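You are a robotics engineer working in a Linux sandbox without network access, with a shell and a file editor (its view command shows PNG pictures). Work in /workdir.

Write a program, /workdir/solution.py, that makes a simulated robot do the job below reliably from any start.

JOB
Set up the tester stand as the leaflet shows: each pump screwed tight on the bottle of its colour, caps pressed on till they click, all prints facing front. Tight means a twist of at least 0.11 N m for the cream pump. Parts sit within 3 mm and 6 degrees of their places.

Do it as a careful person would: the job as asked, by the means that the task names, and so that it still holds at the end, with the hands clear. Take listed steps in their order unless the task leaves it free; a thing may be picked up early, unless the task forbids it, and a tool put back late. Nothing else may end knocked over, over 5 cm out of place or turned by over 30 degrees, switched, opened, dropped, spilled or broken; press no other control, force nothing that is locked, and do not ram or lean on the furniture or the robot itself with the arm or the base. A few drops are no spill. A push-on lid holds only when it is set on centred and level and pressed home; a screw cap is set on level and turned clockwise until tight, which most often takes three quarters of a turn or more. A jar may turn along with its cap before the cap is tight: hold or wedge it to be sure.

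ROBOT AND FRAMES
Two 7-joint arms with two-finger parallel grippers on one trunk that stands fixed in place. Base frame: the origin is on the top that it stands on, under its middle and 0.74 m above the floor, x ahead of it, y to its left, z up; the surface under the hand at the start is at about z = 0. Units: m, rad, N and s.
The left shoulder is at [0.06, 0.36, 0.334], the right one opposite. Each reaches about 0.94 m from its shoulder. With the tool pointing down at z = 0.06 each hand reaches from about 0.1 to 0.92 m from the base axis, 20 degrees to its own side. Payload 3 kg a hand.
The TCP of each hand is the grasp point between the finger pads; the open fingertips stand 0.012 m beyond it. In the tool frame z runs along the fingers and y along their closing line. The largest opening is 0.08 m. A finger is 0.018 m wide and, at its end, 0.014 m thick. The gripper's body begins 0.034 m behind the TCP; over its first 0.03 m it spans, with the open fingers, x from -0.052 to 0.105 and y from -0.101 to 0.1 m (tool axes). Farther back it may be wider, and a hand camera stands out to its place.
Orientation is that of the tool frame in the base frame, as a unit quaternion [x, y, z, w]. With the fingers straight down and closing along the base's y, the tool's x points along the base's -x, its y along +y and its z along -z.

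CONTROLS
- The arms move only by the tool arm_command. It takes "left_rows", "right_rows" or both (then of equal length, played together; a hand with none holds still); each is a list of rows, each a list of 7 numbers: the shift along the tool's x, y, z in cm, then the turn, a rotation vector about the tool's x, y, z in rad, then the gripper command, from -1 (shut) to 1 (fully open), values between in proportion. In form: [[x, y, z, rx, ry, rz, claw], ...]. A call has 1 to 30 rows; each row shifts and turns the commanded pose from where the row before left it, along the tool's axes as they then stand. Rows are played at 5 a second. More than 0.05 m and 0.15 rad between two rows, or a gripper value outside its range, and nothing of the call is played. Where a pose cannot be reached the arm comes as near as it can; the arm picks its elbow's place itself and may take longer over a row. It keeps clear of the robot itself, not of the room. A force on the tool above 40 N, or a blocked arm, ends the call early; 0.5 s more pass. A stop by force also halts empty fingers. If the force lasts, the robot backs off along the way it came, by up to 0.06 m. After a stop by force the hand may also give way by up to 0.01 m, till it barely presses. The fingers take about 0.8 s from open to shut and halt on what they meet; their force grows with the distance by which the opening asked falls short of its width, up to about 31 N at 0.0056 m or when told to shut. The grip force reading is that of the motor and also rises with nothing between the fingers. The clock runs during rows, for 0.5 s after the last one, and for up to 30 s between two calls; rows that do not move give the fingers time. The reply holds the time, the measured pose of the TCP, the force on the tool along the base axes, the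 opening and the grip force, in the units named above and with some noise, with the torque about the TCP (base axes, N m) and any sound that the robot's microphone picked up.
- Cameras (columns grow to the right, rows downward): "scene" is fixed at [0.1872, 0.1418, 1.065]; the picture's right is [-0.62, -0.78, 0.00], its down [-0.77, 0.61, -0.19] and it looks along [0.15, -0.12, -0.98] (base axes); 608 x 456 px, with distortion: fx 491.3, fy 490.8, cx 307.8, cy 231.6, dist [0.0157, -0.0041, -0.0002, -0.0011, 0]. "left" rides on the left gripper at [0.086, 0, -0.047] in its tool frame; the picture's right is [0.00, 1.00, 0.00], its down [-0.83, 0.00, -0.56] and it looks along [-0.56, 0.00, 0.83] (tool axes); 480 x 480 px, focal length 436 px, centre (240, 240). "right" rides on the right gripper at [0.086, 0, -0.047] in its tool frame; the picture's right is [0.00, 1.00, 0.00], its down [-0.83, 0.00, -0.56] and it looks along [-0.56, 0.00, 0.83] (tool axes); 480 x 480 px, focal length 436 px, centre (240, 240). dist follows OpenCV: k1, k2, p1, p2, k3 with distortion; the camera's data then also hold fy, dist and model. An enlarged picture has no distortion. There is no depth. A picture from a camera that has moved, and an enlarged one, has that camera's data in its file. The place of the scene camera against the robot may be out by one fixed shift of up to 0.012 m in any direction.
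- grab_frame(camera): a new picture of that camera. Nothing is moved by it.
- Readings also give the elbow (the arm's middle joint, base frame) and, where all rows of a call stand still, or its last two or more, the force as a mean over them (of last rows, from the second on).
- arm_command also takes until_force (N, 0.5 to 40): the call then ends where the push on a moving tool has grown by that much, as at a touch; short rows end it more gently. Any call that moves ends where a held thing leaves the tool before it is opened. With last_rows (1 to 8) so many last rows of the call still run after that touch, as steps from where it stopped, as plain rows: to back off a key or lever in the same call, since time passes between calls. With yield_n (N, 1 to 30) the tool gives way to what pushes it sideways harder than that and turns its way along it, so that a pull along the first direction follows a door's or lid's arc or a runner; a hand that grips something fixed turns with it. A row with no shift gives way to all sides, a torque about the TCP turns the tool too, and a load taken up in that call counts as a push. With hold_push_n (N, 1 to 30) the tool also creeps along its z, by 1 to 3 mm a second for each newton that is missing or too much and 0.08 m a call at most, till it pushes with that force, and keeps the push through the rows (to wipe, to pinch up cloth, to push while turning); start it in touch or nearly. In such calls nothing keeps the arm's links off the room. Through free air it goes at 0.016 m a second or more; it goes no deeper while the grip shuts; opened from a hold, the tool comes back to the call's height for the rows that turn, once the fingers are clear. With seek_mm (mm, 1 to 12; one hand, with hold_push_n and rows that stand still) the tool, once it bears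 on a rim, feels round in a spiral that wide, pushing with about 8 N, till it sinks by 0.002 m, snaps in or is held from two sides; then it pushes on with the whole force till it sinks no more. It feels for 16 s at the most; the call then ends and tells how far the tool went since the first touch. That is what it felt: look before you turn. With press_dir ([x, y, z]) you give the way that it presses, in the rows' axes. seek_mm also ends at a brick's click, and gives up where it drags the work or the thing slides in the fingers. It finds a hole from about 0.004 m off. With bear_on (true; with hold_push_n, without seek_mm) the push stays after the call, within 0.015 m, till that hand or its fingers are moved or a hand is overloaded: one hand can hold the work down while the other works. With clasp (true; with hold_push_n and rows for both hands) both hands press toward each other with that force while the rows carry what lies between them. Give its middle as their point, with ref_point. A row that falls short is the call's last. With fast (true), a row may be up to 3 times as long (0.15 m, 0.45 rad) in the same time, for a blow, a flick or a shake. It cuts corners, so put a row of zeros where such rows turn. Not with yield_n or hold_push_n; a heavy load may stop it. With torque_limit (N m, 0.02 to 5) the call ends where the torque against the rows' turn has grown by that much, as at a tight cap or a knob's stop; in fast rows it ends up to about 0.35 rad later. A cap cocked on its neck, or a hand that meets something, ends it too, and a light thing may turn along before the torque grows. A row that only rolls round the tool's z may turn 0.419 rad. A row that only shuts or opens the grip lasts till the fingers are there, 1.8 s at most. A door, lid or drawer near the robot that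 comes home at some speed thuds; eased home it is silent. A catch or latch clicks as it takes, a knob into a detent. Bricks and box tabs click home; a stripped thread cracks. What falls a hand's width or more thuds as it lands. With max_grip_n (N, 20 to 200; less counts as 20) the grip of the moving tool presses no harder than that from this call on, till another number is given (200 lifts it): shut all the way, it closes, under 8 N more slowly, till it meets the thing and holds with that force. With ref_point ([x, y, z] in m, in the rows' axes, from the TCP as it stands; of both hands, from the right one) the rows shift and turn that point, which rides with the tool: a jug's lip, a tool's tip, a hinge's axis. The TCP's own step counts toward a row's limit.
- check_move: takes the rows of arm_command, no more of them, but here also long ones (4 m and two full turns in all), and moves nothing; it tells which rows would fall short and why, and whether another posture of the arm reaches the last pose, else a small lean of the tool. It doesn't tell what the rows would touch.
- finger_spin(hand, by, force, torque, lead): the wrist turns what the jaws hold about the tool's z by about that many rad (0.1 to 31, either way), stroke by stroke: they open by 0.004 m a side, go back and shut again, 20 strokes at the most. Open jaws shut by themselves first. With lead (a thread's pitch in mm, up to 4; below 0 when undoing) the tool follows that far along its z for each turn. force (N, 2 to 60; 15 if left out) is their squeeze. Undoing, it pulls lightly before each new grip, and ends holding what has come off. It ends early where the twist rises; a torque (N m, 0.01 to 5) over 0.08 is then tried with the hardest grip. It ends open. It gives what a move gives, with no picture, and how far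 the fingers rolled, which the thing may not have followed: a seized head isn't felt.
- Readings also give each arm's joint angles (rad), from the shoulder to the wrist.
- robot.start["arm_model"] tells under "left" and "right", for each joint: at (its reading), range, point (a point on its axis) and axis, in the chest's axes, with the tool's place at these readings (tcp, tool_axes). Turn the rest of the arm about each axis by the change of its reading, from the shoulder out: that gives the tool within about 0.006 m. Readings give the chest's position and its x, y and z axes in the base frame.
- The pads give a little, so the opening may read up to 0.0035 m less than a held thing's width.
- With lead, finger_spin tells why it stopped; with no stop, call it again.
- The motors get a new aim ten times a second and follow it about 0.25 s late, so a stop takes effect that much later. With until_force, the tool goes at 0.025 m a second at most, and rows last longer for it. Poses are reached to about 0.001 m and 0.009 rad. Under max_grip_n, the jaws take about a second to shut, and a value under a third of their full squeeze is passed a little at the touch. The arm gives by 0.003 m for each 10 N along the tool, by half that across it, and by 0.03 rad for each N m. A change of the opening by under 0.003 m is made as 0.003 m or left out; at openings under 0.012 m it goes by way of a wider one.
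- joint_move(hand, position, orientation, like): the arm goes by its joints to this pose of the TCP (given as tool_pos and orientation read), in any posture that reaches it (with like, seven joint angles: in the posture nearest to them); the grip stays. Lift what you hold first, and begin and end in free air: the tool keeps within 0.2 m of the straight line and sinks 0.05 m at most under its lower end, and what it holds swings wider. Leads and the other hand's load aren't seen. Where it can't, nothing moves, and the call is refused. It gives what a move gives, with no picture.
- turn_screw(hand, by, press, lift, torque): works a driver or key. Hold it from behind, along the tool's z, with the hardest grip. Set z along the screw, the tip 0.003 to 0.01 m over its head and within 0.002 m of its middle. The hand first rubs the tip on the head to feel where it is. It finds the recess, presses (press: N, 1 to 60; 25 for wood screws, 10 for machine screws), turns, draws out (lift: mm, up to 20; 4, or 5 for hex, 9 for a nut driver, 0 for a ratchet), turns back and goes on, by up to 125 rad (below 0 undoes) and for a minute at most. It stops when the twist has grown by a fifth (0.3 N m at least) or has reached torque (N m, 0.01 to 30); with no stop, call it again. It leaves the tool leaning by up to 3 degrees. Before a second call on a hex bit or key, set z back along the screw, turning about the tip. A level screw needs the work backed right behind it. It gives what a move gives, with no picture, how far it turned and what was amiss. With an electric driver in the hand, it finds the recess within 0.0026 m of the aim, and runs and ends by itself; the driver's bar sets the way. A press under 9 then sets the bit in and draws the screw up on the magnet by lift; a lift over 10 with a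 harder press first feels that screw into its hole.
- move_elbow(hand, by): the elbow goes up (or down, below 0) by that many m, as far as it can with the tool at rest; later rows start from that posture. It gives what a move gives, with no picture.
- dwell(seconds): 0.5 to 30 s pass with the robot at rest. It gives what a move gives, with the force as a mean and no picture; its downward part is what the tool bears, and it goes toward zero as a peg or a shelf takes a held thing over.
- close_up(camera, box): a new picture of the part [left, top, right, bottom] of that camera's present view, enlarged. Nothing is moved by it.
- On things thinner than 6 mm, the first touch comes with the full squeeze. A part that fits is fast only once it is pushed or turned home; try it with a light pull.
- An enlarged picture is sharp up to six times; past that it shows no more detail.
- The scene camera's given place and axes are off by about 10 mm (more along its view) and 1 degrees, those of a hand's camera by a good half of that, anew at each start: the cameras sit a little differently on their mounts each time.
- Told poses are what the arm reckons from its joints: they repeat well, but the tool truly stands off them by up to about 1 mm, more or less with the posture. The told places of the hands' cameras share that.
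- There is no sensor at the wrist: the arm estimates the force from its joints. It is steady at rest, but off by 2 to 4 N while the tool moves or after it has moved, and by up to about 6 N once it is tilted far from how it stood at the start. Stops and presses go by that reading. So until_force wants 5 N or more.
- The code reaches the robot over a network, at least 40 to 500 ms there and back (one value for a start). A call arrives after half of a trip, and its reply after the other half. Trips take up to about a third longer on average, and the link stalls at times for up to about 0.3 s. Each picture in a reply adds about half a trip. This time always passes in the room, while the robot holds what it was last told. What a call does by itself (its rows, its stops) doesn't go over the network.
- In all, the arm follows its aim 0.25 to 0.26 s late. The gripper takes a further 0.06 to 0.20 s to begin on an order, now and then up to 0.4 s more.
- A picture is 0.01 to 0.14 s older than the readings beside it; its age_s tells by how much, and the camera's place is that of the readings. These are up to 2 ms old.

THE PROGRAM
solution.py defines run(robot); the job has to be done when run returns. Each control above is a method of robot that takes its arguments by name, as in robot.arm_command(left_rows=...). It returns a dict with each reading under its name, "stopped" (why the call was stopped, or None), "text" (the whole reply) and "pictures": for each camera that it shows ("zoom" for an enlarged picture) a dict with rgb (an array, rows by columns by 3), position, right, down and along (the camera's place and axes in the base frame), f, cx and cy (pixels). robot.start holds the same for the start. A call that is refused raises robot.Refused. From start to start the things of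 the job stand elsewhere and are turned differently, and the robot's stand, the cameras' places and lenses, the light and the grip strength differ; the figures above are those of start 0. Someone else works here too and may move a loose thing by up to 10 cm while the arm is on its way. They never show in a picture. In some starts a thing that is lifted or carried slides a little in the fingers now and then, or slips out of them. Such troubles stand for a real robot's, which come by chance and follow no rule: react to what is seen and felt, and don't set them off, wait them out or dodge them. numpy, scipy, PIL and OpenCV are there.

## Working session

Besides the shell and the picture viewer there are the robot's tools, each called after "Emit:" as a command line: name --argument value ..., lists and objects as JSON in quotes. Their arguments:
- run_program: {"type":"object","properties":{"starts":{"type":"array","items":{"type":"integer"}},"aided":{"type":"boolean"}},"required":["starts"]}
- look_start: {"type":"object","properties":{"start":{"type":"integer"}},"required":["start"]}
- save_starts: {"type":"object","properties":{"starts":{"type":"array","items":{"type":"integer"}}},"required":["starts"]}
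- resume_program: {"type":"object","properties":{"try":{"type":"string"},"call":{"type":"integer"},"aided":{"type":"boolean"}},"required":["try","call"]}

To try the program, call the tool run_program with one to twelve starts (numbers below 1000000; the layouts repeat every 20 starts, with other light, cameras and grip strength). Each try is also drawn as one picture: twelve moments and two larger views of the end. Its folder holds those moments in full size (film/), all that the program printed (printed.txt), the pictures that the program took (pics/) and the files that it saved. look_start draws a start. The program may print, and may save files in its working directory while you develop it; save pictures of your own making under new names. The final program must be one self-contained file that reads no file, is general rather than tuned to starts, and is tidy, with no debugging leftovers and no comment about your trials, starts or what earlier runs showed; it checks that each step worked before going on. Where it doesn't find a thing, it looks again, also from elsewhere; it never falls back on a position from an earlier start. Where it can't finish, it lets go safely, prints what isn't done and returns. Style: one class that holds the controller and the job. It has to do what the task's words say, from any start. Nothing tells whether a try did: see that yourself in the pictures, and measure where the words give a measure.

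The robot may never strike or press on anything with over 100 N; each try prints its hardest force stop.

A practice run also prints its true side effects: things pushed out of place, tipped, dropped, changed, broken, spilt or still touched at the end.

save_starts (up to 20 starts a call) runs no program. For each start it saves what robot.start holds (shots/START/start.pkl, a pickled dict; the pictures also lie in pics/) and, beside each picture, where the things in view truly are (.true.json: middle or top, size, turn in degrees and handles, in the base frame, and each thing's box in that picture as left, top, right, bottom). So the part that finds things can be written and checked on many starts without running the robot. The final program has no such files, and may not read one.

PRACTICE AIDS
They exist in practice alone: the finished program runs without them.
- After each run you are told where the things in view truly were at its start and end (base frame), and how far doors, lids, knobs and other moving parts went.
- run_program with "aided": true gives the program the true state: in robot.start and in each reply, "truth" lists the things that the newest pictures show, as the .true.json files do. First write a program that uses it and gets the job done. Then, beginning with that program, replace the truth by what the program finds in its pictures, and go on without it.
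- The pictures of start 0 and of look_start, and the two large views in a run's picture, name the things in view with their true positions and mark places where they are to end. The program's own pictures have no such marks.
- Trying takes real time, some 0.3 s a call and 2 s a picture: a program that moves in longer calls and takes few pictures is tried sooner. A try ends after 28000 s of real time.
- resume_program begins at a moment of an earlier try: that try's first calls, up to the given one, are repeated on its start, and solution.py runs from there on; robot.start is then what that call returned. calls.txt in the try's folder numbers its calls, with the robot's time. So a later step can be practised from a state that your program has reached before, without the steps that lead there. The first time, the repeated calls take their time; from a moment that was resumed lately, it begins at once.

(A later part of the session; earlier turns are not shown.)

```bash
cd /workdir && cat src/30_vision.py | head -300
```

```text
    # Pictures

    def view_of(self, picture, camera):
        """A picture with its camera's data, in colours relative to the table's."""
        rgb = cv2.GaussianBlur(np.asarray(picture["rgb"], np.float32), (0, 0), 0.6)
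        told = shift(*picture["position"])
        told[:3, :3] = Rotation.from_matrix(
            np.array([picture["right"], picture["down"], picture["along"]]).T).as_matrix()
        return Record(camera=camera, told=told, error=np.eye(4), raw=rgb, masks={},
                      balls=POLE - [0, 0, 0, 0.012],
                      focal=np.array([picture["f"], picture.get("fy", picture["f"])]),
                      centre=np.array([picture["cx"], picture["cy"]]) - 0.5,
                      lens=np.array(picture.get("dist", np.zeros(5)), float),
                      size=np.array(rgb.shape[1::-1]))

    def snapshot(self, camera):
        """A new picture, with balls round the robot as it then stood."""
        view = self.view_of(self.call("grab_frame", camera=camera)["pictures"][camera], camera)
        for arm in self.arms.values():
            centres, radii = self.arm_balls(arm, self.posture(arm), self.hand_balls(self.width(arm)))
            radii += np.where(np.arange(len(radii)) < len(arm.radii), -0.012, 0.0025)
            view.balls = np.vstack([view.balls, np.column_stack([centres, radii])])
        return view

    def robot_depths(self, view):
        """How far off the robot itself stands in each pixel."""
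        if "robot" not in view.masks:
            view.masks["robot"] = np.full(view.size[::-1], 9, np.float32)
            pixels, depths = self.project(view, view.balls[:, :3])
            for index in np.argsort(-depths):
                radius, depth = view.balls[index, 3], depths[index]
                if depth > radius + 0.01:
                    cv2.circle(view.masks["robot"], tuple(map(int, pixels[index])),
                               int(radius * view.focal[0] / depth), float(depth), -1)
        return view.masks["robot"]

    def eye(self, view):
        return view.told @ self.mount[view.camera] @ view.error

    def project(self, view, points):
        """Pixels and depths of points of the base frame."""
        eye = self.eye(view)
        seen = (points - eye[:3, 3]) @ eye[:3, :3]
        flat = seen[..., :2] / np.maximum(seen[..., 2:], 0.01)
        square = np.minimum((flat ** 2).sum(-1, keepdims=True), 1.0)
        flat = flat * (1 + square * (view.lens[0] + square * view.lens[1]))
        return flat * view.focal + view.centre, seen[..., 2]

    def point_at(self, view, pixels, height):
        """Where the rays through these pixels meet a level plane."""
        eye = self.eye(view)
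        flat = (np.asarray(pixels, float) - view.centre) / view.focal
        flat = flat / (1 + view.lens[0] * (flat ** 2).sum(-1, keepdims=True))
        rays = np.concatenate([flat, np.ones_like(flat[..., :1])], -1) @ eye[:3, :3].T
        return eye[:3, 3] + rays * (height - eye[2, 3]) / np.minimum(rays[..., 2:], -0.05)

    @staticmethod
    def sample(image, pixels):
        if not len(pixels):
            return np.zeros(pixels.shape[:-1] + image.shape[2:])
        places = pixels.reshape(len(pixels), -1, 2).astype(np.float32)
        values = cv2.remap(image, places, None, cv2.INTER_LINEAR, borderMode=cv2.BORDER_REPLICATE)
        return values.reshape(pixels.shape[:-1] + image.shape[2:])

    @staticmethod
    def chroma(rgb):
        """Redness, yellowness and brightness."""
        red, green, blue = np.moveaxis(rgb, -1, 0)
        total = red + green + blue
        scale = 1.5 / (total + 0.2)
        return (red - green) * scale, ((red + green) / 2 - blue) * 1.15 * scale, total / 3

    def balance(self, views):
        """Learns the colour that the table has in a camera: the commonest warm one."""
        rgb = np.concatenate([view.raw[::4, ::4].reshape(-1, 3) for view in views])
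        red, yellow, bright = self.chroma(rgb / 150)
        warm = (bright > 0.45) & (bright < 1.55) & (yellow > 0.05)
        counts, reds, yellows = np.histogram2d(
            red[warm], yellow[warm], [np.arange(-0.1, 0.2, 0.004), np.arange(0, 0.32, 0.004)])
        counts = cv2.GaussianBlur(counts, (0, 0), 2)
        peaks = np.argwhere((counts == cv2.dilate(counts, np.ones((7, 7))))
                            & (counts > 0.3 * counts.max()))
        row, column = peaks[peaks[:, 1].argmax()]
        table = warm & (np.hypot(red - reds[row] - 0.002, yellow - yellows[column] - 0.002) < 0.02)
        self.table_colour[views[0].camera] = np.median(rgb[table], 0)
        for view in views:
            view.masks = {}

    def mask(self, view, colour):
        """How much each pixel has this colour, from 0 to 255."""
        if colour not in view.masks:
            red, yellow, bright = self.chroma(
                cv2.GaussianBlur(view.raw, (0, 0), 0.8) / self.table_colour[view.camera].astype(np.float32))
            warmth, across = 0.55 * red + 0.83 * yellow, red - 0.68 * yellow
            shares = {
                "green": ramp(-red, 0.05, 0.14) * ramp(yellow, -0.08, -0.03),
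                "pink": ramp(across, 0.05, 0.14) * ramp(red, 0.04, 0.1),
                "orange": ramp(warmth, 0.22, 0.34) * ramp(red, 0.11, 0.17),
                "yellow": ramp(-across, 0.045, 0.085) * ramp(red, -0.05, -0.02),
                "wood": ramp(warmth, 0.08, 0.16) * ramp(-warmth, -0.42, -0.34) * ramp(-abs(across), -0.07, -0.04),
                "teal": ramp(-red, 0.045, 0.075) * ramp(-yellow, 0.06, 0.1) * ramp(bright, 0.4, 0.5),
                "white": ramp(-yellow, 0.02, 0.05) * ramp(-abs(red + 0.015), -0.05, -0.035) * ramp(bright, 0.4, 0.55),
                "slate": np.maximum(ramp(-yellow, 0.04, 0.08) * ramp(-bright, -1.1, -0.9), ramp(-bright, -0.2, -0.12)),
            }
            view.masks.update({name: (255 * share).astype(np.uint8) for name, share in shares.items()})
        return view.masks[colour]

    def share(self, view, colour, pixels):
        return self.sample(self.mask(view, colour), pixels) / 255

    def tone(self, view, pixels):
        """The colours at some pixels, relative to the table's."""
        return self.sample(view.raw, pixels) / self.table_colour[view.camera]

    # Fitting models to pictures

    @staticmethod
    def behind(eye, points, boxes, grow):
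        """Which points have one of the boxes between them and the eye."""
        way = eye - points
        way = np.where(abs(way) < 1e-9, 1e-9, way)[:, None]
        near = (boxes[:, 0] - grow - points[:, None]) / way
        far = (boxes[:, 1] + grow - points[:, None]) / way
        enter, leave = np.minimum(near, far).max(-1), np.maximum(near, far).min(-1)
        return ((enter < leave) & (leave > 0) & (enter < 1)).any(1)

    def visible(self, view, points, thing):
        """Which points lie in the picture, not hidden by the robot or by other things."""
        pixels, depth = self.project(view, points)
        shown = (depth > 0.03) & ((pixels > 4) & (pixels < view.size - 5)).all(1)
        column, row = np.clip(pixels, 0, view.size - 1).astype(int).T
        shown &= self.robot_depths(view)[row, column] > depth - 0.012
        eye = self.eye(view)[:3, 3]
        for other in self.things.values():
            if other is not thing and other.pose is not None and shown.any():
                local = apply(inverse(other.pose), np.vstack([eye, points]))
                lifted = local[1:] + unit(local[0] - local[1:]) * 0.004
                shown &= ~self.behind(local[0], lifted, other.shape.boxes, 0.0007)
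        return shown

    def in_front(self, view, pose, hull):
        """The part of a convex piece that lies before the camera."""
        ahead = self.project(view, apply(pose, hull))[1][:, None] - 0.025
        front = ahead[:, 0] > 0
        part = ahead[front, None] / (ahead[front, None] - ahead[~front])
        cuts = hull[front, None] + part * (hull[~front] - hull[front, None])
        return np.vstack([hull[front], cuts.reshape(-1, 3)])

    def outline(self, view, thing, pose, coloured=False):
        """Visible points on the outline of a thing or of its coloured part, with outward
        normals in the picture."""
        points, normals, polygons = [], [], []
        for hull in thing.shape.patches if coloured else thing.shape.hulls:
            if coloured and thing.colour == "white":  # lower down it takes on the table's colour
                hull = hull[(hull - thing.shape.middle) @ pose[2, :3] > -MM]
            hull = self.in_front(view, pose, hull)
            if len(hull) < 4:
                return np.zeros((0, 3)), np.zeros((0, 2))
            pixels, depth = self.project(view, apply(pose, hull))
            ring = cv2.convexHull(pixels.astype(np.float32), returnPoints=False)[:, 0]
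            ring = np.append(ring, ring[0])
            sides = np.diff(pixels[ring], axis=0)
            outward = unit(sides[:, ::-1] * [1, -1])
            arc = np.append(0, np.cumsum(length(sides) + 1e-6))
            step = max(3.0, thing.shape.size / 50 * view.focal[0] / depth.mean())
            where = np.interp(np.arange(step / 2, arc[-1], step), arc, np.arange(len(arc)))
            side = where.astype(int)
            points.append(hull[ring[side]] + (where - side)[:, None]
                          * (hull[ring[side + 1]] - hull[ring[side]]))
            normals.append(outward[side])
            polygons.append((outward, (outward * pixels[ring[:-1]]).sum(1)))
        owner = np.repeat(np.arange(len(points)), [len(part) for part in points])
        points, normals = np.concatenate(points), np.concatenate(normals)
        eye = apply(inverse(pose), self.eye(view)[None, :3, 3])[0]
        keep = ~self.behind(eye, points, thing.shape.shades, 0.0)
        points = apply(pose, points)
        pixels = self.project(view, points)[0] + normals
        for index, (outward, offset) in enumerate(polygons):
            keep &= (owner == index) | ((pixels @ outward.T - offset).max(1) > 1)
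        keep &= self.visible(view, points, thing)
        return points[keep], normals[keep]

    def inner_lines(self, view, thing, pose):
        """Visible points on the lines within a thing's outline, with their normals."""
        points, ways, facing = np.moveaxis(thing.shape.lines, 1, 0)
        eye = apply(inverse(pose), self.eye(view)[None, :3, 3])[0]
        keep = (unit(eye - points) * facing).sum(1) > 0.2
        keep &= ~self.behind(eye, points, thing.shape.boxes, -0.0003)
        ahead, points = apply(pose, points + ways * MM), apply(pose, points)
        keep &= self.visible(view, points, thing)
        along = self.project(view, ahead[keep])[0] - self.project(view, points[keep])[0]
        return points[keep], unit(along[:, ::-1] * [1, -1])

    @staticmethod
    def crossings(pixels, normals, steps):
        """Pixels across each edge, in three rows along it."""
        along = normals[:, None, None, ::-1] * [1, -1] * np.array([-2, 0, 2])[:, None]
        return pixels[:, None, None] + normals[:, None, None] * steps[:, None, None] + along

    def colour_steps(self, view, colour, pixels, normals, reach):
        """How far outward the colour ends at each point, and how clearly."""
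        width = int(np.clip(reach / 3, 2, 6))
        steps = np.arange(-int(reach) - width, int(reach) + width) + 0.5
        profile = self.share(view, colour, self.crossings(pixels, normals, steps)).mean(2)
        total = np.cumsum(np.pad(profile, ((0, 0), (1, 0))), 1)
        drop = (2 * total[:, width:-width] - total[:, :-2 * width] - total[:, 2 * width:]) / width
        offsets = np.arange(-int(reach), int(reach) + 1)
        best = (drop * np.exp(-0.3 * (offsets / reach) ** 2)).argmax(1)
        return offsets[best], ramp(drop[np.arange(len(best)), best], 0.2, 0.6)

    def sharp_edges(self, view, pixels, normals, reach):
        """The nearest edge at each point to a fraction of a pixel, and how clear it is."""
        steps = np.arange(-reach - 1, reach + 1.1, 0.5)
        profile = self.tone(view, self.crossings(pixels, normals, steps)).mean(2)
        slope = length(profile[:, 2:] - profile[:, :-2])
        before, peak, after = slope[:, :-2], slope[:, 1:-1], slope[:, 2:]
        steps = steps[2:-2]
        worth = np.sqrt(peak) * (peak >= before) * (peak >= after) * np.exp(-0.5 * (steps / reach) ** 2)
        best = np.arange(len(worth)), worth.argmax(1)
        bend = np.minimum(before[best] - 2 * peak[best] + after[best], -1e-9)
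        offsets = steps[best[1]] + np.clip(0.25 * (before[best] - after[best]) / bend, -0.25, 0.25)
        return offsets, ramp(peak[best], 0.008, 0.03) * (worth[best] > 0)

    def edge_errors(self, view, thing, pose, reach):
        """Model points, how they move the picture's edges, and how far off they are (m).
        A reach above 0 looks that far for the end of the thing's colour, one below 0 for a
        sharp edge; 0 takes the sharp edges close by, with those inside the outline."""
        points, normals = self.outline(view, thing, pose, reach > 0)
        if not reach:
            points, normals = map(np.concatenate, zip((points, normals),
                                                      self.inner_lines(view, thing, pose)))
        if len(points) < 6:
            return None
        pixels, depth = self.project(view, points)
        pixel = depth / view.focal[0]
        if reach > 0:
            offsets, clear = self.colour_steps(view, thing.colour, pixels, normals, max(3, reach / pixel.mean()))
            spread = np.maximum(pixel, reach / 3)
        else:
            offsets, clear = self.sharp_edges(view, pixels, normals,
                                              np.clip(round((-reach or 0.0008) / pixel.mean()), 2, 8))
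            spread = np.hypot(0.4 * pixel, 0.00015)
        inward = -(normals * (pixels - view.centre) / view.focal).sum(1)
        return points, np.column_stack([normals, inward]), offsets * pixel, spread, clear

    def fit(self, thing, views, pose, freedom, reaches, origin=None, calibrate=False):
        """Moves a pose till the model lies on the pictures' edges. freedom tells how far it
        may shift and turn (m, rad): about its middle, or in the frame origin. With
        calibrate, the camera's place on its mount and the arm's error in each picture are
        fitted as well."""
        axes = np.eye(3) if origin is None else origin[:3, :3]
        if calibrate:
            freedom = np.concatenate([freedom, MOUNT_ERROR, *[ARM_ERROR] * len(views)])
        stiffness, moved = 1 / np.square([*freedom, EDGE_ERROR]), np.zeros(len(freedom) + 1)
        for reach in reaches:
            pivot = apply(pose, thing.shape.middle[None])[0] if origin is None else origin[:3, 3]
            rows = []
            for view in views:
                found = self.edge_errors(view, thing, pose, reach)
                if found is None:
                    continue
                points, push, error, spread, clear = found
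                eye = self.eye(view)
                way, seen = push @ eye[:3, :3].T, (points - eye[:3, 3]) @ eye[:3, :3]
                slopes = [way @ axes, np.cross(points - pivot, way) @ axes]
                if calibrate:
                    own = -np.column_stack([push, np.cross(seen, push)])
                    slopes += [own] + [own * (other is view) for other in views]
                weight = clear * min(1, 60 / len(points))
                rows.append(np.column_stack([error, spread, weight, *slopes, np.ones(len(points))]))
            if not rows:
                continue
            rows = np.concatenate(rows)
            (error, spread, clear), slopes = rows[:, :3].T, rows[:, 3:]
            step = np.zeros(len(moved))
            for looseness in (4, 2, 1.5, 1.5, 1.5):
                weight = clear / (spread ** 2 + ((error - slopes @ step) / looseness) ** 2)
                step = np.linalg.solve((slopes.T * weight) @ slopes + np.diag(stiffness),
                                       (slopes.T * weight) @ error - stiffness * moved)
            moved[:-1] += step[:-1]
            pose = frame(pivot + axes @ step[:3], axes @ step[3:6]) @ shift(*-pivot) @ pose
            if calibrate:
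                mount, *errors = (frame(*part) for part in step[6:-1].reshape(-1, 2, 3))
                self.mount[views[0].camera] = self.mount[views[0].camera] @ mount
                for view, error in zip(views, errors):
                    view.error = view.error @ error
        return pose

    def snugness(self, thing, views, pose, slack=0.0):
        """The share of a model's edges that lie right on edges in the pictures."""
        scores = []
        for *_, error, spread, clear in filter(None, (self.edge_errors(view, thing, pose, 0) for view in views)):
            error = error - np.clip(np.median(error), -EDGE_ERROR, EDGE_ERROR)
            scores.append(clear * np.exp(-(error / (2 * spread + slack)) ** 2))
        return sum(map(sum, scores)) / (sum(map(len, scores)) + 5)

    def refit(self, thing, views, freedom=(0.002, 0.002, 1e-6, 1e-6, 1e-6, 0.004)):
        """The pose, within a few millimetres of the known one, that fits some pictures best."""
        fits = [self.fit(thing, views, shift(x, y) @ thing.pose, freedom, (-0.0015, -0.001, 0, 0))
```

```bash
cd /workdir && cat src/30_vision.py | tail -n +301
```

```text
                for x, y in product((0, -0.002, 0.002), repeat=2)]
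        return max(fits, key=lambda pose: self.snugness(thing, views, pose)
                   * np.exp(-(length(pose[:3, 3] - thing.pose[:3, 3]) / 0.007) ** 2))

    def support(self, thing, views, pose, slack=0.002):
        """The share of the outline where the thing's colour ends, and how many points show.
        The card has no one colour, so any sharp edge counts for it."""
        total = count = 0
        for view in views:
            points, normals = self.outline(view, thing, pose, thing.kind != "card")
            if len(points):
                pixels, depth = self.project(view, points)
                step = normals * np.maximum(2.0, slack * view.focal[0] / depth)[:, None]
                if thing.kind == "card":
                    offsets, clear = self.sharp_edges(view, pixels, normals, 4)
                    total += (clear * (abs(offsets) < 1.5)).sum()
                else:
                    deep, inside, outside = (self.share(view, thing.colour, pixels + way * step) for way in (-2, -1, 1))
                    total += (np.maximum(deep, inside) - outside).sum()
                count += len(points)
        return total / max(count, 1), count

    # Finding things

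    def blobs(self, thing, view, height):
        """Pixels where a patch of the thing's colour and size shows, with how well its size fits."""
        mask = ((self.mask(view, thing.colour) > 127) & (self.robot_depths(view) > 5)).astype(np.uint8)
        for other in self.things.values():
            for hull in other.shape.hulls if other is not thing and other.pose is not None else ():
                pixels, depth = self.project(view, apply(other.pose, hull))
                if depth.min() > 0.03:
                    cv2.fillConvexPoly(mask, cv2.convexHull(pixels.astype(np.int32)), 0)
        mask = cv2.morphologyEx(mask, cv2.MORPH_OPEN, np.ones((3, 3), np.uint8))
        mask = cv2.morphologyEx(mask, cv2.MORPH_CLOSE, np.ones((7, 7), np.uint8))
        _, _, stats, centres = cv2.connectedComponentsWithStats(mask)
        places = self.point_at(view, centres[1:], height)
        depths = self.project(view, places)[1]
        share = stats[1:, cv2.CC_STAT_AREA] * (depths / view.focal[0]) ** 2 / thing.shape.area
        keep = (share > 0.2) & (share < 3) & (length(places[:, :2]) < 1.1)
        keep &= self.visible(view, places, thing) & (self.room_gaps(places, 0.0, [thing]) > 0.002)
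        return [(min(part, 1 / part), view, pixel) for part, pixel in zip(share[keep], centres[1:][keep])]

    def guesses(self, thing, views):
        """Sets of poses that a thing may have at one place, the likelier places first."""
        holder, places = HOLDERS.get(thing.kind, (None, ()))
        if holder and self.things[holder].pose is not None:
            yield [self.things[holder].pose @ place for place in places]
        if thing.last_seen is not None and thing.seat is not None:
            yield [self.first_rest(thing)]
        rests = [resting(thing.shape, up) for up in thing.shape.rests]
        heights = [apply(rest, thing.shape.middle[None])[0, 2] for rest in rests]
        found = [blob for view in views if rests for blob in self.blobs(thing, view, heights[0])]
        for _, view, pixel in sorted(found, key=lambda blob: -blob[0])[:10]:
            reach, poses = thing.shape.size / 8, []
            for rest, height in zip(rests, heights):
                place = self.point_at(view, pixel, height) * [1, 1, 0]
                yaws = np.linspace(0, 2 * np.pi, thing.shape.turns if upright(rest) else 9, endpoint=False)
                fits = [self.fit(thing, [view], frame(place, yaw * UP) @ rest, LOOSE, (reach, reach / 2, reach / 3))
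                        for yaw in yaws]
                poses += sorted(fits, key=lambda pose: -self.credit(thing, [view], pose, reach / 4))[:2]
            yield poses

    def credit(self, thing, views, pose, slack=0.002):
        """The support of a pose, less where little of it shows."""
        share, count = self.support(thing, views, pose, slack)
        return share * count / (count + 10)

    def merit(self, thing, views, pose):
        """How well a pose agrees with both the colours and the edges, from 0 to 1."""
        return (self.credit(thing, views, pose) + self.snugness(thing, views, pose, EDGE_ERROR)) / 2

    def refined(self, thing, views, pose, freedom=NEAR):
        """A pose fitted from up to a centimetre off. The card can only lean in its slot."""
        if thing.kind != "card":
            return self.fit(thing, views, pose, freedom, (0.008, 0.005, 0.003, -0.002, 0, 0))
        fits = [self.fit(thing, views, pose @ spin(x=lean), LEANING, (-0.002, -0.0015, -0.001, 0, 0), pose)
                for lean in np.linspace(-2.5, 2.5, 5) * DEGREE]
        return max(fits, key=lambda fit: self.snugness(thing, views, fit, EDGE_ERROR))

    def has_room(self, thing, pose):
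        """Whether the core of a thing in this pose keeps out of all other things."""
        low, high = thing.shape.boxes[0]
        core = (low + high) / 2 + 0.35 * (high - low) * np.array(list(product((-1, 0, 1), repeat=3)))
        return self.room_gaps(apply(pose, core), 0.0, [thing]).min() > 0

    def best_views(self, thing, views, pose):
        """The few pictures that show most of a thing; a corner alone fits many things."""
        return sorted(views, key=lambda view: -len(self.outline(view, thing, pose)[0]))[:3]

    def locate(self, thing, views):
        """Looks for a thing all over some pictures; tells whether it was found. Once it has
        been lost, it may have either end up, or lie askew on something."""
        best, found, thing.pose, lost = 0.0, None, None, thing.last_seen is not None
        for poses in self.guesses(thing, views):
            for pose in poses:
                some = self.best_views(thing, views, pose)
                pose = self.refined(thing, some, pose)
                merit = self.merit(thing, some, pose) - 0.05 * (not upright(pose))
                if merit > best and self.credit(thing, some, pose) > 0.42 and self.has_room(thing, pose):
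                    best, found = merit, pose
            if best > 0.75:
                break
        if lost and 0 < best < 0.65:
            some = self.best_views(thing, views, found)
            askew = self.refined(thing, some, self.refined(thing, some, found, ASKEW), ASKEW)
            if self.merit(thing, some, askew) > best + 0.15:
                best, found = self.merit(thing, some, askew), askew
        thing.pose = found if best > 0.52 * lost else None
        thing.votes = np.array([0.0 if lost or upright(twin) else -10.0 for twin in thing.shape.twins])
        return thing.pose is not None

    def confirm(self, thing, views):
        """Refines a thing's pose where it was last seen; tells whether it is still there.
        The card's place is that of its rest, which shows from all sides."""
        pose, rest = thing.pose, self.things["rest"]
        if thing.kind == "card" and rest.pose is not None and length((pose - rest.pose)[:3, 3]) < 0.03:
            if not self.confirm(rest, views):
                return False
            pose = rest.pose @ HOLDERS["card"][1][0] @ spin(z=np.pi * (pose[:3, 0] @ rest.pose[:3, 0] < 0))
        fitted = self.refined(thing, views, pose)
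        there = self.credit(thing, views, fitted) > 0.4
        if there:
            thing.pose = pose if thing.kind == "card" else fitted
        return there

    def read_mark(self, thing, views):
        """Turns a thing's pose into the twin of it whose print or opening the pictures show."""
        if thing.kind in MARKS:
            twins = thing.shape.twins
            thing.votes += [sum(self.mark_shows(thing, view, thing.pose @ twin) for view in views) for twin in twins]
            best = thing.votes.argmax()
            thing.pose, thing.votes = thing.pose @ twins[best], thing.votes[np.arange(len(twins)) ^ best]

    @staticmethod
    def certainty(thing):
        return thing.votes[0] - thing.votes[1:].max(initial=-10)

    def mark_shows(self, thing, view, pose):
        """Up to 1 where the mark shows as the pose has it, down to -1 where it does not."""
        points, normal = apply(pose, MARKS[thing.kind][0]), pose[:3, :3] @ MARKS[thing.kind][1]
        way = self.eye(view)[:3, 3] - points.mean(0)
        facing = unit(way) @ normal
        shown = self.visible(view, points, thing)
        if facing < 0.2 or shown.mean() < 0.5:
            return 0.0
        pixels = self.project(view, points)[0]
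        tones = self.tone(view, pixels)
        if thing.kind == "bottle":  # a white label
            label = np.median(tones[shown], 0)
            marked = ramp(label.min() / label.max(), 0.65, 0.85)
        elif thing.kind == "cap":  # a dark hollow within the rim
            edge, hollow = np.median(tones[:, 1].reshape(2, -1), axis=1)
            marked = ramp(1 - hollow / edge, 0.08, 0.25)
        elif thing.kind == "block":  # fine lettering in the upper rows alone
            rows = tones[:, 1].reshape(-1, 6)
            fine, coarse = (gaussian_filter1d(rows, blur, axis=0) for blur in (0.8, 4))
            ink = (abs(fine - coarse) / coarse)[shown.reshape(-1, 6).mean(1) > 0.4]
            marked = ramp(np.median(ink[:, 3:]) - np.median(ink[:, :3]), 0.012, 0.03)
        else:  # a coloured band
            marked = ramp(self.share(view, thing.colour, pixels[shown]).mean(), 0.1, 0.4)
        return (2 * marked - 1) * shown.mean() * ramp(facing * 0.3 / length(way), 0.12, 0.6)

    # Looking about

    def viewpoint(self, arms, target, distance, headings=None, leans=(0, 20, 34), thing=None):
        """The easiest arm and posture from which a camera sees a point, or None. The camera
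        looks toward a heading (rad), leaning from straight down (degrees)."""
        headings = np.arange(0, 360, 30) * DEGREE if headings is None else headings
        choices = []
        for heading, lean in product(headings, np.array(leans) * DEGREE):
            eye = target - distance * np.array([np.sin(lean) * np.cos(heading),
                                                np.sin(lean) * np.sin(heading), -np.cos(lean)])
            pose = shift(*eye) @ pointing(heading, lean - CAMERA_PITCH) @ shift(*-CAMERA_PLACE)
            sight = np.linspace(target + 0.05 * unit(eye - target), eye, 14)
            hidden = (self.room_gaps(sight, 0.0, [thing]) < 0.012).any()
            for arm in arms:
                carried = self.carried_by(arm)
                other = self.other(arm)
                if self.hand_gaps(pose[None], carried).min() > 0.02:
                    found = self.best_posture(arm, [pose], carried,
                                              partner=None if other.load else self.parking(other))
                    if found:
                        choices.append((found[0] + 3 * hidden + 0.6 * (arm is not self.active), arm, found[1]))
        return min(choices, key=lambda choice: choice[0])[1:] if choices else None

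    def look_at(self, target, distance, arms=None, **options):
        """A list with a picture of a point from a hand's camera; empty if none can see it."""
        for _ in range(2):
            found = self.viewpoint(arms or self.arms.values(), target, distance, **options)
            if found:
                with suppress(NoWay):
                    self.take_turn(*found)
                    return [self.snapshot(found[0].hand)]
        return []

    def find_stand(self):
        """Finds the stand in the scene camera, and from it the wall, shelf and leaflet."""
        for reach in (None, 0.36, 0.28):
            for arm in self.arms.values() if reach else ():
                pose = self.tool(arm)
                pose[:3, 3] = arm.base + unit((pose[:3, 3] - arm.base) * [1, 1, 0]) * reach + 0.38 * UP
                self.glide(arm, pose)
            for camera in ("scene", *HANDS) if reach else ("scene",):
                views = [self.snapshot(camera)]
                self.balance(views)
                if self.locate(self.stand, views):
                    return self.furnish()
        raise Setback("the stand was not found")

    def furnish(self):
        """Tells from the stand's pose where the furniture is and where each part belongs."""
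        if self.stand.pose[:2, 1] @ self.stand.pose[:2, 3] < 0:
            self.stand.pose = self.stand.pose @ spin(z=np.pi)
        self.things["shelf"].pose = self.stand.pose
        self.things["leaflet"].pose = self.stand.pose @ frame((0, 0.228, 0.14), (-29 * DEGREE, 0, 0))
        seats = {"block": (0, -54, 12), "card": (0, 60, 12)}
        for number, (colour, x) in enumerate(zip(COLOURS, (-85, 0, 85)), 1):
            seats.update({f"{colour} bottle": (x, 0, 12), f"{colour} pump": (x, 0, 94), f"cap {number}": (x, 0, 111)})
        for name, place in seats.items():
            self.things[name].seat = self.stand.pose @ shift(*np.array(place) * MM)

    def calibrate(self, arm):
        """Learns how a hand's camera sits on its mount, from views of the stand."""
        middle = self.stand.pose[:3, 3]
        outward = np.arctan2(*(middle - arm.base)[1::-1])
        views, self.mount[arm.hand] = [], np.eye(4)
        for heading, leans, distance, ahead, aside in (
                (-100, (10, 25), 0.38, 0, 0.08), (-35, (35, 25), 0.45, 0, -0.1), (0, (-5, 5), 0.33, -0.05, 0),
                (0, (20, 10), 0.5, 0.1, 0), (35, (35, 25), 0.38, 0, 0.08), (100, (10, 25), 0.38, 0, -0.08)):
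            heading = outward + heading * DEGREE
            target = middle + (spin(z=heading) @ shift(ahead, aside))[:3, 3]
            views += self.look_at(target, distance, [arm], leans=leans, thing=self.stand,
                                  headings=heading + np.array([-15, 0, 15]) * DEGREE)
        if len(views) < 3:
            raise Setback(f"the {arm.hand} camera cannot be brought over the stand")
        self.balance(views)
        pose = self.stand.pose
        for reaches in ((0.04, 0.03, 0.02, 0.012, 0.008, 0.005, 0.003), (-0.004, -0.003, -0.002, -0.002, 0, 0, 0, 0)):
            pose = self.fit(self.stand, views, pose, (0.03, 0.03, 1e-6, 1e-6, 1e-6, 0.1), reaches,
                            calibrate=True)
            self.balance(views)
        if self.credit(self.stand, views, pose) < 0.5:
            raise Setback(f"the {arm.hand} camera does not see the stand where it should")
        self.stand.pose = pose
        self.furnish()
        return views

    def missing(self):
        return [thing for thing in self.things.values() if thing.colour and thing.pose is None]

    def take_stock(self, views):
        """Looks for the missing things, and measures them once all that hides them is known."""
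        for thing in [thing for thing in self.missing() if self.locate(thing, views)]:
            self.confirm(thing, views)
            self.read_mark(thing, views)

    def survey(self, views=()):
        """Looks over the table, and again from elsewhere while something is missing."""
        views = list(views)
        spots = [(-0.22, 0.08), (-0.46, 0.06), (-0.42, -0.16), (-0.15, -0.2),
                 (0.12, -0.22), (0.4, -0.18), (0.32, 0.08)]
        wider = [(0.55, 0.05), (0.2, 0.15), (0, -0.3), (-0.1, 0.1), (-0.3, -0.05), (-0.6, -0.1), (-0.6, 0.2)]
        for leans, spots in (((0, 15), spots), ((25, 35), wider), ((35, 45), spots)):
            for x, y in spots:
                views += self.look_at((self.stand.pose @ shift(x, y))[:3, 3], 0.44, leans=leans)
            self.take_stock(views)
            if not self.missing():
                return
```

```bash
cd /workdir && cat src/40_job.py
```

```text
    # Finding a thing again

    def middle(self, thing):
        return apply(thing.pose, thing.shape.middle[None])[0]

    def gone(self, thing, views):
        """Whether the pictures show a thing's place without it; if it is there, its pose is refined."""
        return self.support(thing, views, thing.pose)[1] > 15 and not self.confirm(thing, views)

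    def search(self, thing, views=()):
        """Finds a thing that has moved, and whatever moved with it: near its last place, or anywhere."""
        self.lose(thing)
        views, self.floor = list(views), TALLEST if thing.kind == "card" else HIGH - 0.015
        try:
            for leans in () if thing.last_seen is None else ((0, 15), (30, 40), (45, 55)):
                views += self.look_at(thing.last_seen, 0.38, leans=leans)
                if leans[0]:
                    for other in self.things.values():
                        if other.colour and not other.stage and other.pose is not None and self.gone(other, views):
                            self.lose(other)
                    self.take_stock(views)
                    if not self.missing():
                        return
            self.survey()
        finally:
            self.floor = 0.0
        if thing.pose is None:
            raise Setback(f"the {thing.name} was not found")

    def inspect(self, thing):
        """Looks at a thing's faces till it is clear which of them bears its mark."""
        if thing.pose is None:
            self.search(thing)
        for sides in ((0, 180), (0, -30, 30), (150, 180, 210), (-45, 45), (135, 225)):
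            if self.certainty(thing) > 0.8:
                return
            points, normal = MARKS[thing.kind]
            x, y, z = thing.pose[:3, :3] @ normal
            angles = ({"leans": (0, 20)} if abs(z) > 0.7 else
                      {"leans": (50, 35), "headings": np.arctan2(-y, -x) + np.array(sides) * DEGREE})
            views = self.look_at(apply(thing.pose, points).mean(0), 0.2 + thing.shape.size / 2, thing=thing, **angles)
            if self.gone(thing, views):
                self.search(thing, views)
            else:
                self.read_mark(thing, views)

    # Choosing grasps

    @staticmethod
    def grip_width(thing, grasp):
        return np.ptp(thing.shape.boxes[0], axis=0)[abs(grasp[:3, 1]).argmax()]

    @staticmethod
    def across(thing):
        """The level axis of a fallen part along which the fingers can close on it."""
        extent = np.ptp(thing.shape.boxes[0], axis=0)
        return next(axis for axis in (Y, X, UP) if abs(thing.pose[2, :3] @ axis) < 0.72 and extent @ axis < 0.05)

    def grasps(self, thing, goal):
        """Sets of tool poses in a part's frame, with their lean, that take it as it lies and
        can set it down with the side goal up."""
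        kind = HANDLING[thing.kind]
        if upright(thing.pose):
            for lean in kind.pitches:
                higher = tip_depth(lean * DEGREE) - tip_depth(0)
                yield lean, [shift(x * MM - kind.ahead * np.sin(pitch * DEGREE), 0, height * MM + higher)
                             @ pointing(yaw * DEGREE, pitch * DEGREE)
                             for (x, height, yaw), pitch in product(kind.grips, {lean, -lean})]
            return
        across, up, (low, high) = self.across(thing), thing.pose[2, :3], thing.shape.boxes[0]
        up = unit(up - across * (up @ across))
        swing = angle_about(across, up, goal)
        if abs(goal @ across) > 0.5 or abs(swing) > 2.2:
            return
        for lean in (45, 35, 55, 25) if abs(swing) > 0.8 else (0, 20, -20):
            back = about(across, np.copysign(1, swing) * lean * DEGREE) @ up
            point = (low + high) / 2
            for side in {tuple(np.round(up)), tuple(np.round(goal))}:
                half = np.abs(side) @ (high - low) / 2
                lowest = tip_depth(np.arccos(np.clip(back @ side, 0, 1))) + 0.0025 - kind.rests_at * (side[2] > 0)
                point = point + np.multiply(side, max(half - tip_depth(0), lowest - half))
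            yield abs(lean), [frame(point, turn_of(np.column_stack([np.cross(back, line), line, -back])))
                              for line in (across, -across)]

    def access(self, arm, thing, pose, grasp, spare, skip=(), skews=(0,), slanted=False):
        """The best way for an arm to bring a grasp down on a thing in this pose, with the
        fingers so much wider than it; None if there is none. It comes straight down, or
        slanted along the fingers. With skews, closing the fingers may turn the thing."""
        kind, other = HANDLING[thing.kind], self.other(arm)
        opening = self.grip_width(thing, grasp) + 2 * spare if len(skews) == 1 else OPEN
        hand, loaded = self.hand_balls(opening), self.hand_balls(opening, thing, grasp)
        spins = thing.shape.round and abs(pose[2, 2]) > 0.98
        pivot, ways = shift(0 if spins else grasp[0, 3]), []
        bottom = apply(pose, thing.shape.corners)[:, 2].min()
        for tier, top in enumerate((max(HIGH - bottom, kind.clear + 0.03), HIGH + 0.035 - bottom, kind.clear)):
            for yaw, slant in product(range(0, 360, 10) if spins else skews, {False, slanted}):
                turn = pivot @ spin(z=yaw * DEGREE) @ inverse(pivot)
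                tool = pose @ turn @ grasp
                rise = tool[:3, 2] / min(tool[2, 2], -0.5) if slant else UP
                line = np.array([shift(*rise * z) @ tool for z in np.linspace(top, 0, 17)])
                gap = self.hand_gaps(line, hand, [thing, *skip]).min()
                if min(gap, self.hand_gaps(line[-1:], HAND).min()) < 0.001:
                    continue
                if slanted and self.room_gaps(apply(line, loaded[len(hand):, :3]), loaded[len(hand):, 3],
                                              [thing]).min() < -0.002:
                    continue
                found = self.best_posture(arm, line[::4], loaded, [thing],
                                          None if other.load else self.parking(other))
                if found:
                    cost = found[0] + 250 * max(0.012 - gap, 0) + tier / 2 + slant + abs(yaw) / 15 * (not spins)
                    ways.append(Record(cost=cost, posture=found[1], spot=pose, turn=turn, rise=rise, top=top,
                                       opening=opening))
            if ways:
                return min(ways, key=lambda way: way.cost)
        return None

    def way_in(self, thing, seat, base, arm, grasp):
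        return self.access(arm, thing, seat, grasp, HANDLING[thing.kind].spare, [] if base is self.stand else [base])

    def plan(self, thing, onward, goal=UP, skews=(0,)):
        """The arm, the grasp and the way down to a thing, or None. onward gives the way to its
        next place for an arm and a grasp; there it will have the side goal up."""
        plans, held_by = [], []
        if thing.kind in HOLDERS and upright(thing.pose):
            held_by = [self.things[HOLDERS[thing.kind][0]]]
        for lean, grasps in self.grasps(thing, goal):
            for arm, grasp in product(self.arms.values(), grasps):
                take = (self.access(arm, thing, thing.pose, grasp, 0.011, held_by, skews, not held_by)
                        or self.access(arm, thing, thing.pose, grasp, 0.004, held_by, skews, not held_by))
                give = take and onward(arm, grasp)
                if give:
                    cost = take.cost + give.cost + abs(grasp[0, 3]) / 0.04 + 0.6 * (arm is not self.active)
                    plans.append((cost + lean / 12 * upright(thing.pose), arm, grasp, take))
            if plans and min(plan[0] for plan in plans) < 5 + lean / 8:
                break
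        return min(plans, key=lambda plan: plan[0])[1:] if plans else None

    # Taking and setting down

    def take(self, thing, arm, grasp, way):
        """Picks a thing up, after looking at it from above and from close by."""
        self.take_turn(arm, way.posture)
        self.set_fingers(arm, way.opening)
        views = []
        near = apply(thing.pose, thing.shape.corners)[:, 2].max() - (thing.pose @ grasp)[2, 3] + 0.025
        for height in (way.top, min(near, way.top)):
            if views:
                self.glide(arm, shift(*way.rise * height) @ thing.pose @ way.turn @ grasp)
            views.append(self.snapshot(arm.hand))
            if self.gone(thing, views[-1:]) or self.gone(thing, views):
                self.lose(thing)
                raise Setback(f"the {thing.name} is no longer where it was seen")
        self.settle(arm, shift(*way.rise * height) @ thing.pose @ way.turn @ grasp)
        arm.origin, way.spot, self.clicked = way, thing.pose, False
        self.grip(arm, thing, thing.pose @ way.turn, grasp)
        self.lift(arm, way)

    def grip(self, arm, thing, pose, grasp):
        """Goes down round a thing and closes the fingers on it."""
        if self.glide(arm, pose @ grasp, 0.005, touch=7):
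            self.lose(thing)
            arm.shunned.append(arm.origin.posture)
            raise Setback(f"the fingers met something on their way to the {thing.name}")
        self.settle(arm, pose @ grasp)
        for _ in range(2):
            self.set_fingers(arm, 0.0)
            if -0.0037 < self.width(arm) - self.grip_width(thing, grasp) < 0.002:
                break
        else:
            self.lose(thing)
            raise Setback(f"the fingers did not close on the {thing.name}")
        off = inverse(self.tool(arm)) @ pose @ grasp
        arm.load, arm.grasp = thing, grasp @ shift(-off[0, 3], 0, -off[2, 3])
        arm.held_width, arm.firm_grasp = self.width(arm), arm.grasp

    def lift(self, arm, way):
        """Lifts the held part, a little aside if something hangs close over it."""
        start = self.tool(arm)
        load = self.carried_by(arm)[len(self.hand_balls(OPEN)):]
        line = np.array([shift(*way.rise * z) @ start for z in np.linspace(0.03, way.top, 12)])
        asides = [np.eye(4)] + [shift(*point) for point in circle(5, 0, 12)]
        spared = [thing for thing in self.things.values() if thing.kind != "shelf"]
        gaps = [self.room_gaps(apply(aside @ line, load[:, :3]), load[:, 3], spared, within=0.002).min()
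                for aside in asides]
        aside = asides[np.argmax(gaps)]
        self.glide(arm, aside @ line[0], 0.008)
        self.glide(arm, aside @ line[-1])

    def side_view(self, arm):
        """A list with the other hand's picture of the held part; empty if it cannot see it."""
        other, thing = self.other(arm), arm.load
        if self.active is other:
            return [self.snapshot(other.hand)]
        angles = np.array((0, 20, -20, 40, -40) if thing.kind == "card" else (35, -35, 55, -55)) * DEGREE
        across = np.arctan2(*self.tool(arm)[1::-1, 1])
        return self.look_at(thing.pose[:3, 3], 0.22 + thing.shape.size / 2, [other], leans=(65, 50), thing=thing,
                            headings=across + np.append(angles, angles + np.pi))

    def measure_slide(self, arm, views):
        """Finds how the held part lies in the fingers; a small slide is likelier than a large one."""
        thing, tool, fits = arm.load, self.tool(arm), []
        reaches = (-0.003, -0.002, 0, 0) if thing.kind == "card" else (0.005, 0.003, -0.002, -0.001, 0, 0)
        for aside, down, turn in product((0, -0.005, 0.005), (0, 0.005), np.array((0, -0.008, 0.008)) / thing.shape.size):
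            pose = shift(z=-down) @ tool @ frame(aside * X, turn * Y) @ inverse(arm.firm_grasp)
            pose = self.fit(thing, views, pose, IN_HAND, reaches, tool)
            slide = inverse(tool) @ pose @ arm.firm_grasp
            merit = np.mean([self.merit(thing, [view], pose) for view in views])
            fits.append((merit - length(slide[:3, 3]) / 0.07 - length(turn_of(slide)) / 2, pose))
        score, pose = max(fits, key=lambda fit: fit[0])
        if score < 0.25:
            raise Setback(f"the {thing.name} cannot be made out in the fingers")
        arm.grasp = arm.firm_grasp = inverse(pose) @ tool

    def measure_load(self, arm, base):
        """Measures the held part, and tells where this arm's camera sees the thing under it.
        That camera shows a slide but hardly its extent, and the card only edge-on: then the
        other hand looks from the side."""
        thing, tool, views = arm.load, self.tool(arm), [self.snapshot(arm.hand)]
        seen, firm = self.refit(base, views), tool @ inverse(arm.firm_grasp)
        pose = self.fit(thing, views, firm, LEVEL, (0.004, 0.002, -0.002, -0.0015, -0.001, 0, 0))
        slide = (pose - firm)[:3, 3] @ tool[:3, :3]
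        if (thing.kind != "card" and length(slide * [1, 0.5, 1]) < 0.0016
                and self.snugness(thing, views, pose, 0.0005) > 0.5):
            arm.grasp = inverse(pose) @ tool
        else:
            for view in self.side_view(arm):
                view.error = inverse(self.eye(view)) @ seen @ inverse(self.refit(base, [view])) @ self.eye(view)
                views.append(view)
            self.measure_slide(arm, views)
        thing.pose = self.tool(arm) @ inverse(arm.grasp)
        return seen

    def hover(self, arm, seat, base):
        """Brings the held part down to just over its seat, measuring on the way. Gives the
        way taken and the seat as this arm has to aim at it."""
        thing = arm.load
        for _ in range(4):
            way, planned = self.way_in(thing, seat, base, arm, arm.grasp), arm.grasp
            if not way:
                raise NoWay(f"the {thing.name} cannot be set in as it lies in the fingers")
            self.take_turn(arm, way.posture)
            target = seat @ way.turn
            for height in (way.top, HANDLING[thing.kind].hover):
                self.glide(arm, shift(z=height) @ target @ arm.grasp, 0.012)
                seen = self.measure_load(arm, base) @ inverse(base.pose) @ seat
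                target = shift(*(seen - seat)[:3, 3]) @ seat @ way.turn
                slide = inverse(planned) @ arm.grasp
                if length(slide[:3, 3]) > 0.004 or length(turn_of(slide)) > 0.05:
                    self.rise(arm, way.top - height)
                    break
            else:
                self.settle(arm, shift(z=height) @ target @ arm.grasp, inverse(arm.grasp)[:3, 3])
                return way, target
        raise Setback(f"the {thing.name} keeps sliding in the fingers")

    def set_in(self, arm, seat, base):
        """Lowers the held part till it rests in its seat; it feels its way if it meets a rim."""
        thing, rests_at = arm.load, HANDLING[arm.load.kind].rests_at
        way, target = self.hover(arm, seat, base)
        self.glide(arm, shift(z=rests_at - 0.002 if rests_at else 0) @ target @ arm.grasp, 0.002, touch=8)
        if thing.pose[2, 3] - seat[2, 3] - rests_at > 0.002:
            self.play(arm, [np.zeros(6)] * 3, hold_push_n=8, seek_mm=4, press_dir=(-self.tool(arm)[2, :3]).tolist())
        short = thing.pose[2, 3] - seat[2, 3] - rests_at
        if short > 0.0025:
            raise Setback(f"the {thing.name} stopped {short / MM:.0f} mm short of its seat")
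        return way

    def let_go(self, arm, way):
        """Opens the fingers and rises; gives pictures of the part from close by and from above."""
        arm.load, views = None, []
        self.set_fingers(arm, way.opening)
        self.play(arm, [np.zeros(6)] * 2)
        for height in (0.04, way.top - 0.04):
            self.glide(arm, shift(*way.rise * height) @ self.tool(arm))
            views.append(self.snapshot(arm.hand))
        return views

    def set_down(self, arm, way):
        """Sets the held part on a spot, where it has to be looked for afresh."""
        thing, tool = arm.load, way.spot @ way.turn @ arm.grasp
        self.take_turn(arm, way.posture)
        self.glide(arm, shift(*way.rise * (0.02 if thing.kind not in HOLDERS else way.top)) @ tool)
        self.glide(arm, shift(z=-0.002) @ tool, 0.003, touch=6)
        self.let_go(arm, way)
        self.lose(thing)

    # Moving a part that cannot go straight to its seat

    @contextmanager
    def imagining(self, poses):
        """Lets the planner see things, given by name, in other poses."""
        before = {name: self.things[name].pose for name in poses}
        try:
            for name, pose in poses.items():
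                self.things[name].pose = pose
            yield
        finally:
            for name, pose in before.items():
                self.things[name].pose = pose

    def free_spots(self, thing, rest):
        """Frames on the table before the stand with room for a thing that lies so, the roomiest first."""
        yaws = (0,) if thing.shape.round and abs(rest[2, 2]) > 0.98 else range(0, 360, 45)
        spots = np.array([self.stand.pose @ frame((x, y, 0), yaw * DEGREE * UP) for x, y, yaw in product(
            np.arange(-0.45, 0.46, 0.075), np.arange(-0.24, 0.1, 0.06), yaws)])
        room = self.room_gaps(apply(spots @ rest, thing.shape.corners), 0.0, [thing], within=0.1).min(1)
        for base in (np.zeros(3), *(arm.base for arm in self.arms.values())):
            room = np.minimum(room, length(spots[:, :3, 3] - base) - 0.2)
        order = np.argsort(0.03 * length(spots[:, :3, 3] - self.stand.pose[:3, 3]) - room)
        return spots[order[room[order] > 0.03]][:10 * len(yaws)]

    def quarter_turns(self, thing):
        """The sides of a fallen part to turn upward next. A cap may be let go short of that, and tip."""
        if upright(thing.pose):
            return []
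        up = np.round(thing.pose[2, :3])
        side = np.cross(self.across(thing), up)
        sides = [UP] if abs(side[2]) > 0.5 else [side, -side]
        if thing.kind == "cap":
            sides += [unit(side + 0.36 * up) for side in sides]
        return [] if thing.kind == "pump" else sides

    def plan_move(self, thing, goal, onward, later):
        """A plan to set a thing down with the side goal up, on a spot from which it can go on
        once the things in later stand as given there; with the way down to that spot."""
        rest = resting(thing.shape, goal)
        spots = self.free_spots(thing, rest)

        @cache
        def leads_on(index):
            with self.imagining({**later, thing.name: spots[index] @ resting(thing.shape, np.round(goal))}):
                return bool(any(self.plan(thing, lambda *_: Record(cost=0), side) for side in self.quarter_turns(thing))
                            or self.plan(thing, onward))

        def way_down(arm, grasp):
            ways = ((index, self.access(arm, thing, spot @ rest, grasp, 0.008)) for index, spot in enumerate(spots))
            return next((way for index, way in ways if way and leads_on(index)), None)

        skews = (0, -30, 30, -50, 50) if thing.kind == "block" and upright(thing.pose) else (0,)
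        plan = self.plan(thing, way_down, goal, skews)
        return plan and (*plan, way_down(*plan[:2]))

    def relocate(self, thing, onward, later):
        """Turns a thing toward upright, or else moves it to a better spot."""
        same = UP if upright(thing.pose) else unit(thing.pose[2, :3])
        for goal in () if thing.kind in HOLDERS and upright(thing.pose) else (*self.quarter_turns(thing), same):
            plan = self.plan_move(thing, goal, onward, later)
            if plan:
                arm, grasp, way, way_down = plan
                self.take(thing, arm, grasp, way)
                return self.set_down(arm, way_down)
        raise NoWay(f"no arm can take the {thing.name} to its place")

    def fetch(self, thing, onward):
        """Picks a thing up so that it can go to its seat; gives the arm that holds it."""
        for _ in range(5):
            self.inspect(thing)
            plan = self.certainty(thing) > 0.2 and self.plan(thing, onward)
            if plan:
                self.take(thing, *plan)
                return plan[0]
            self.relocate(thing, onward, {})
        raise Setback(f"the {thing.name} does not come to lie as it is needed")
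```

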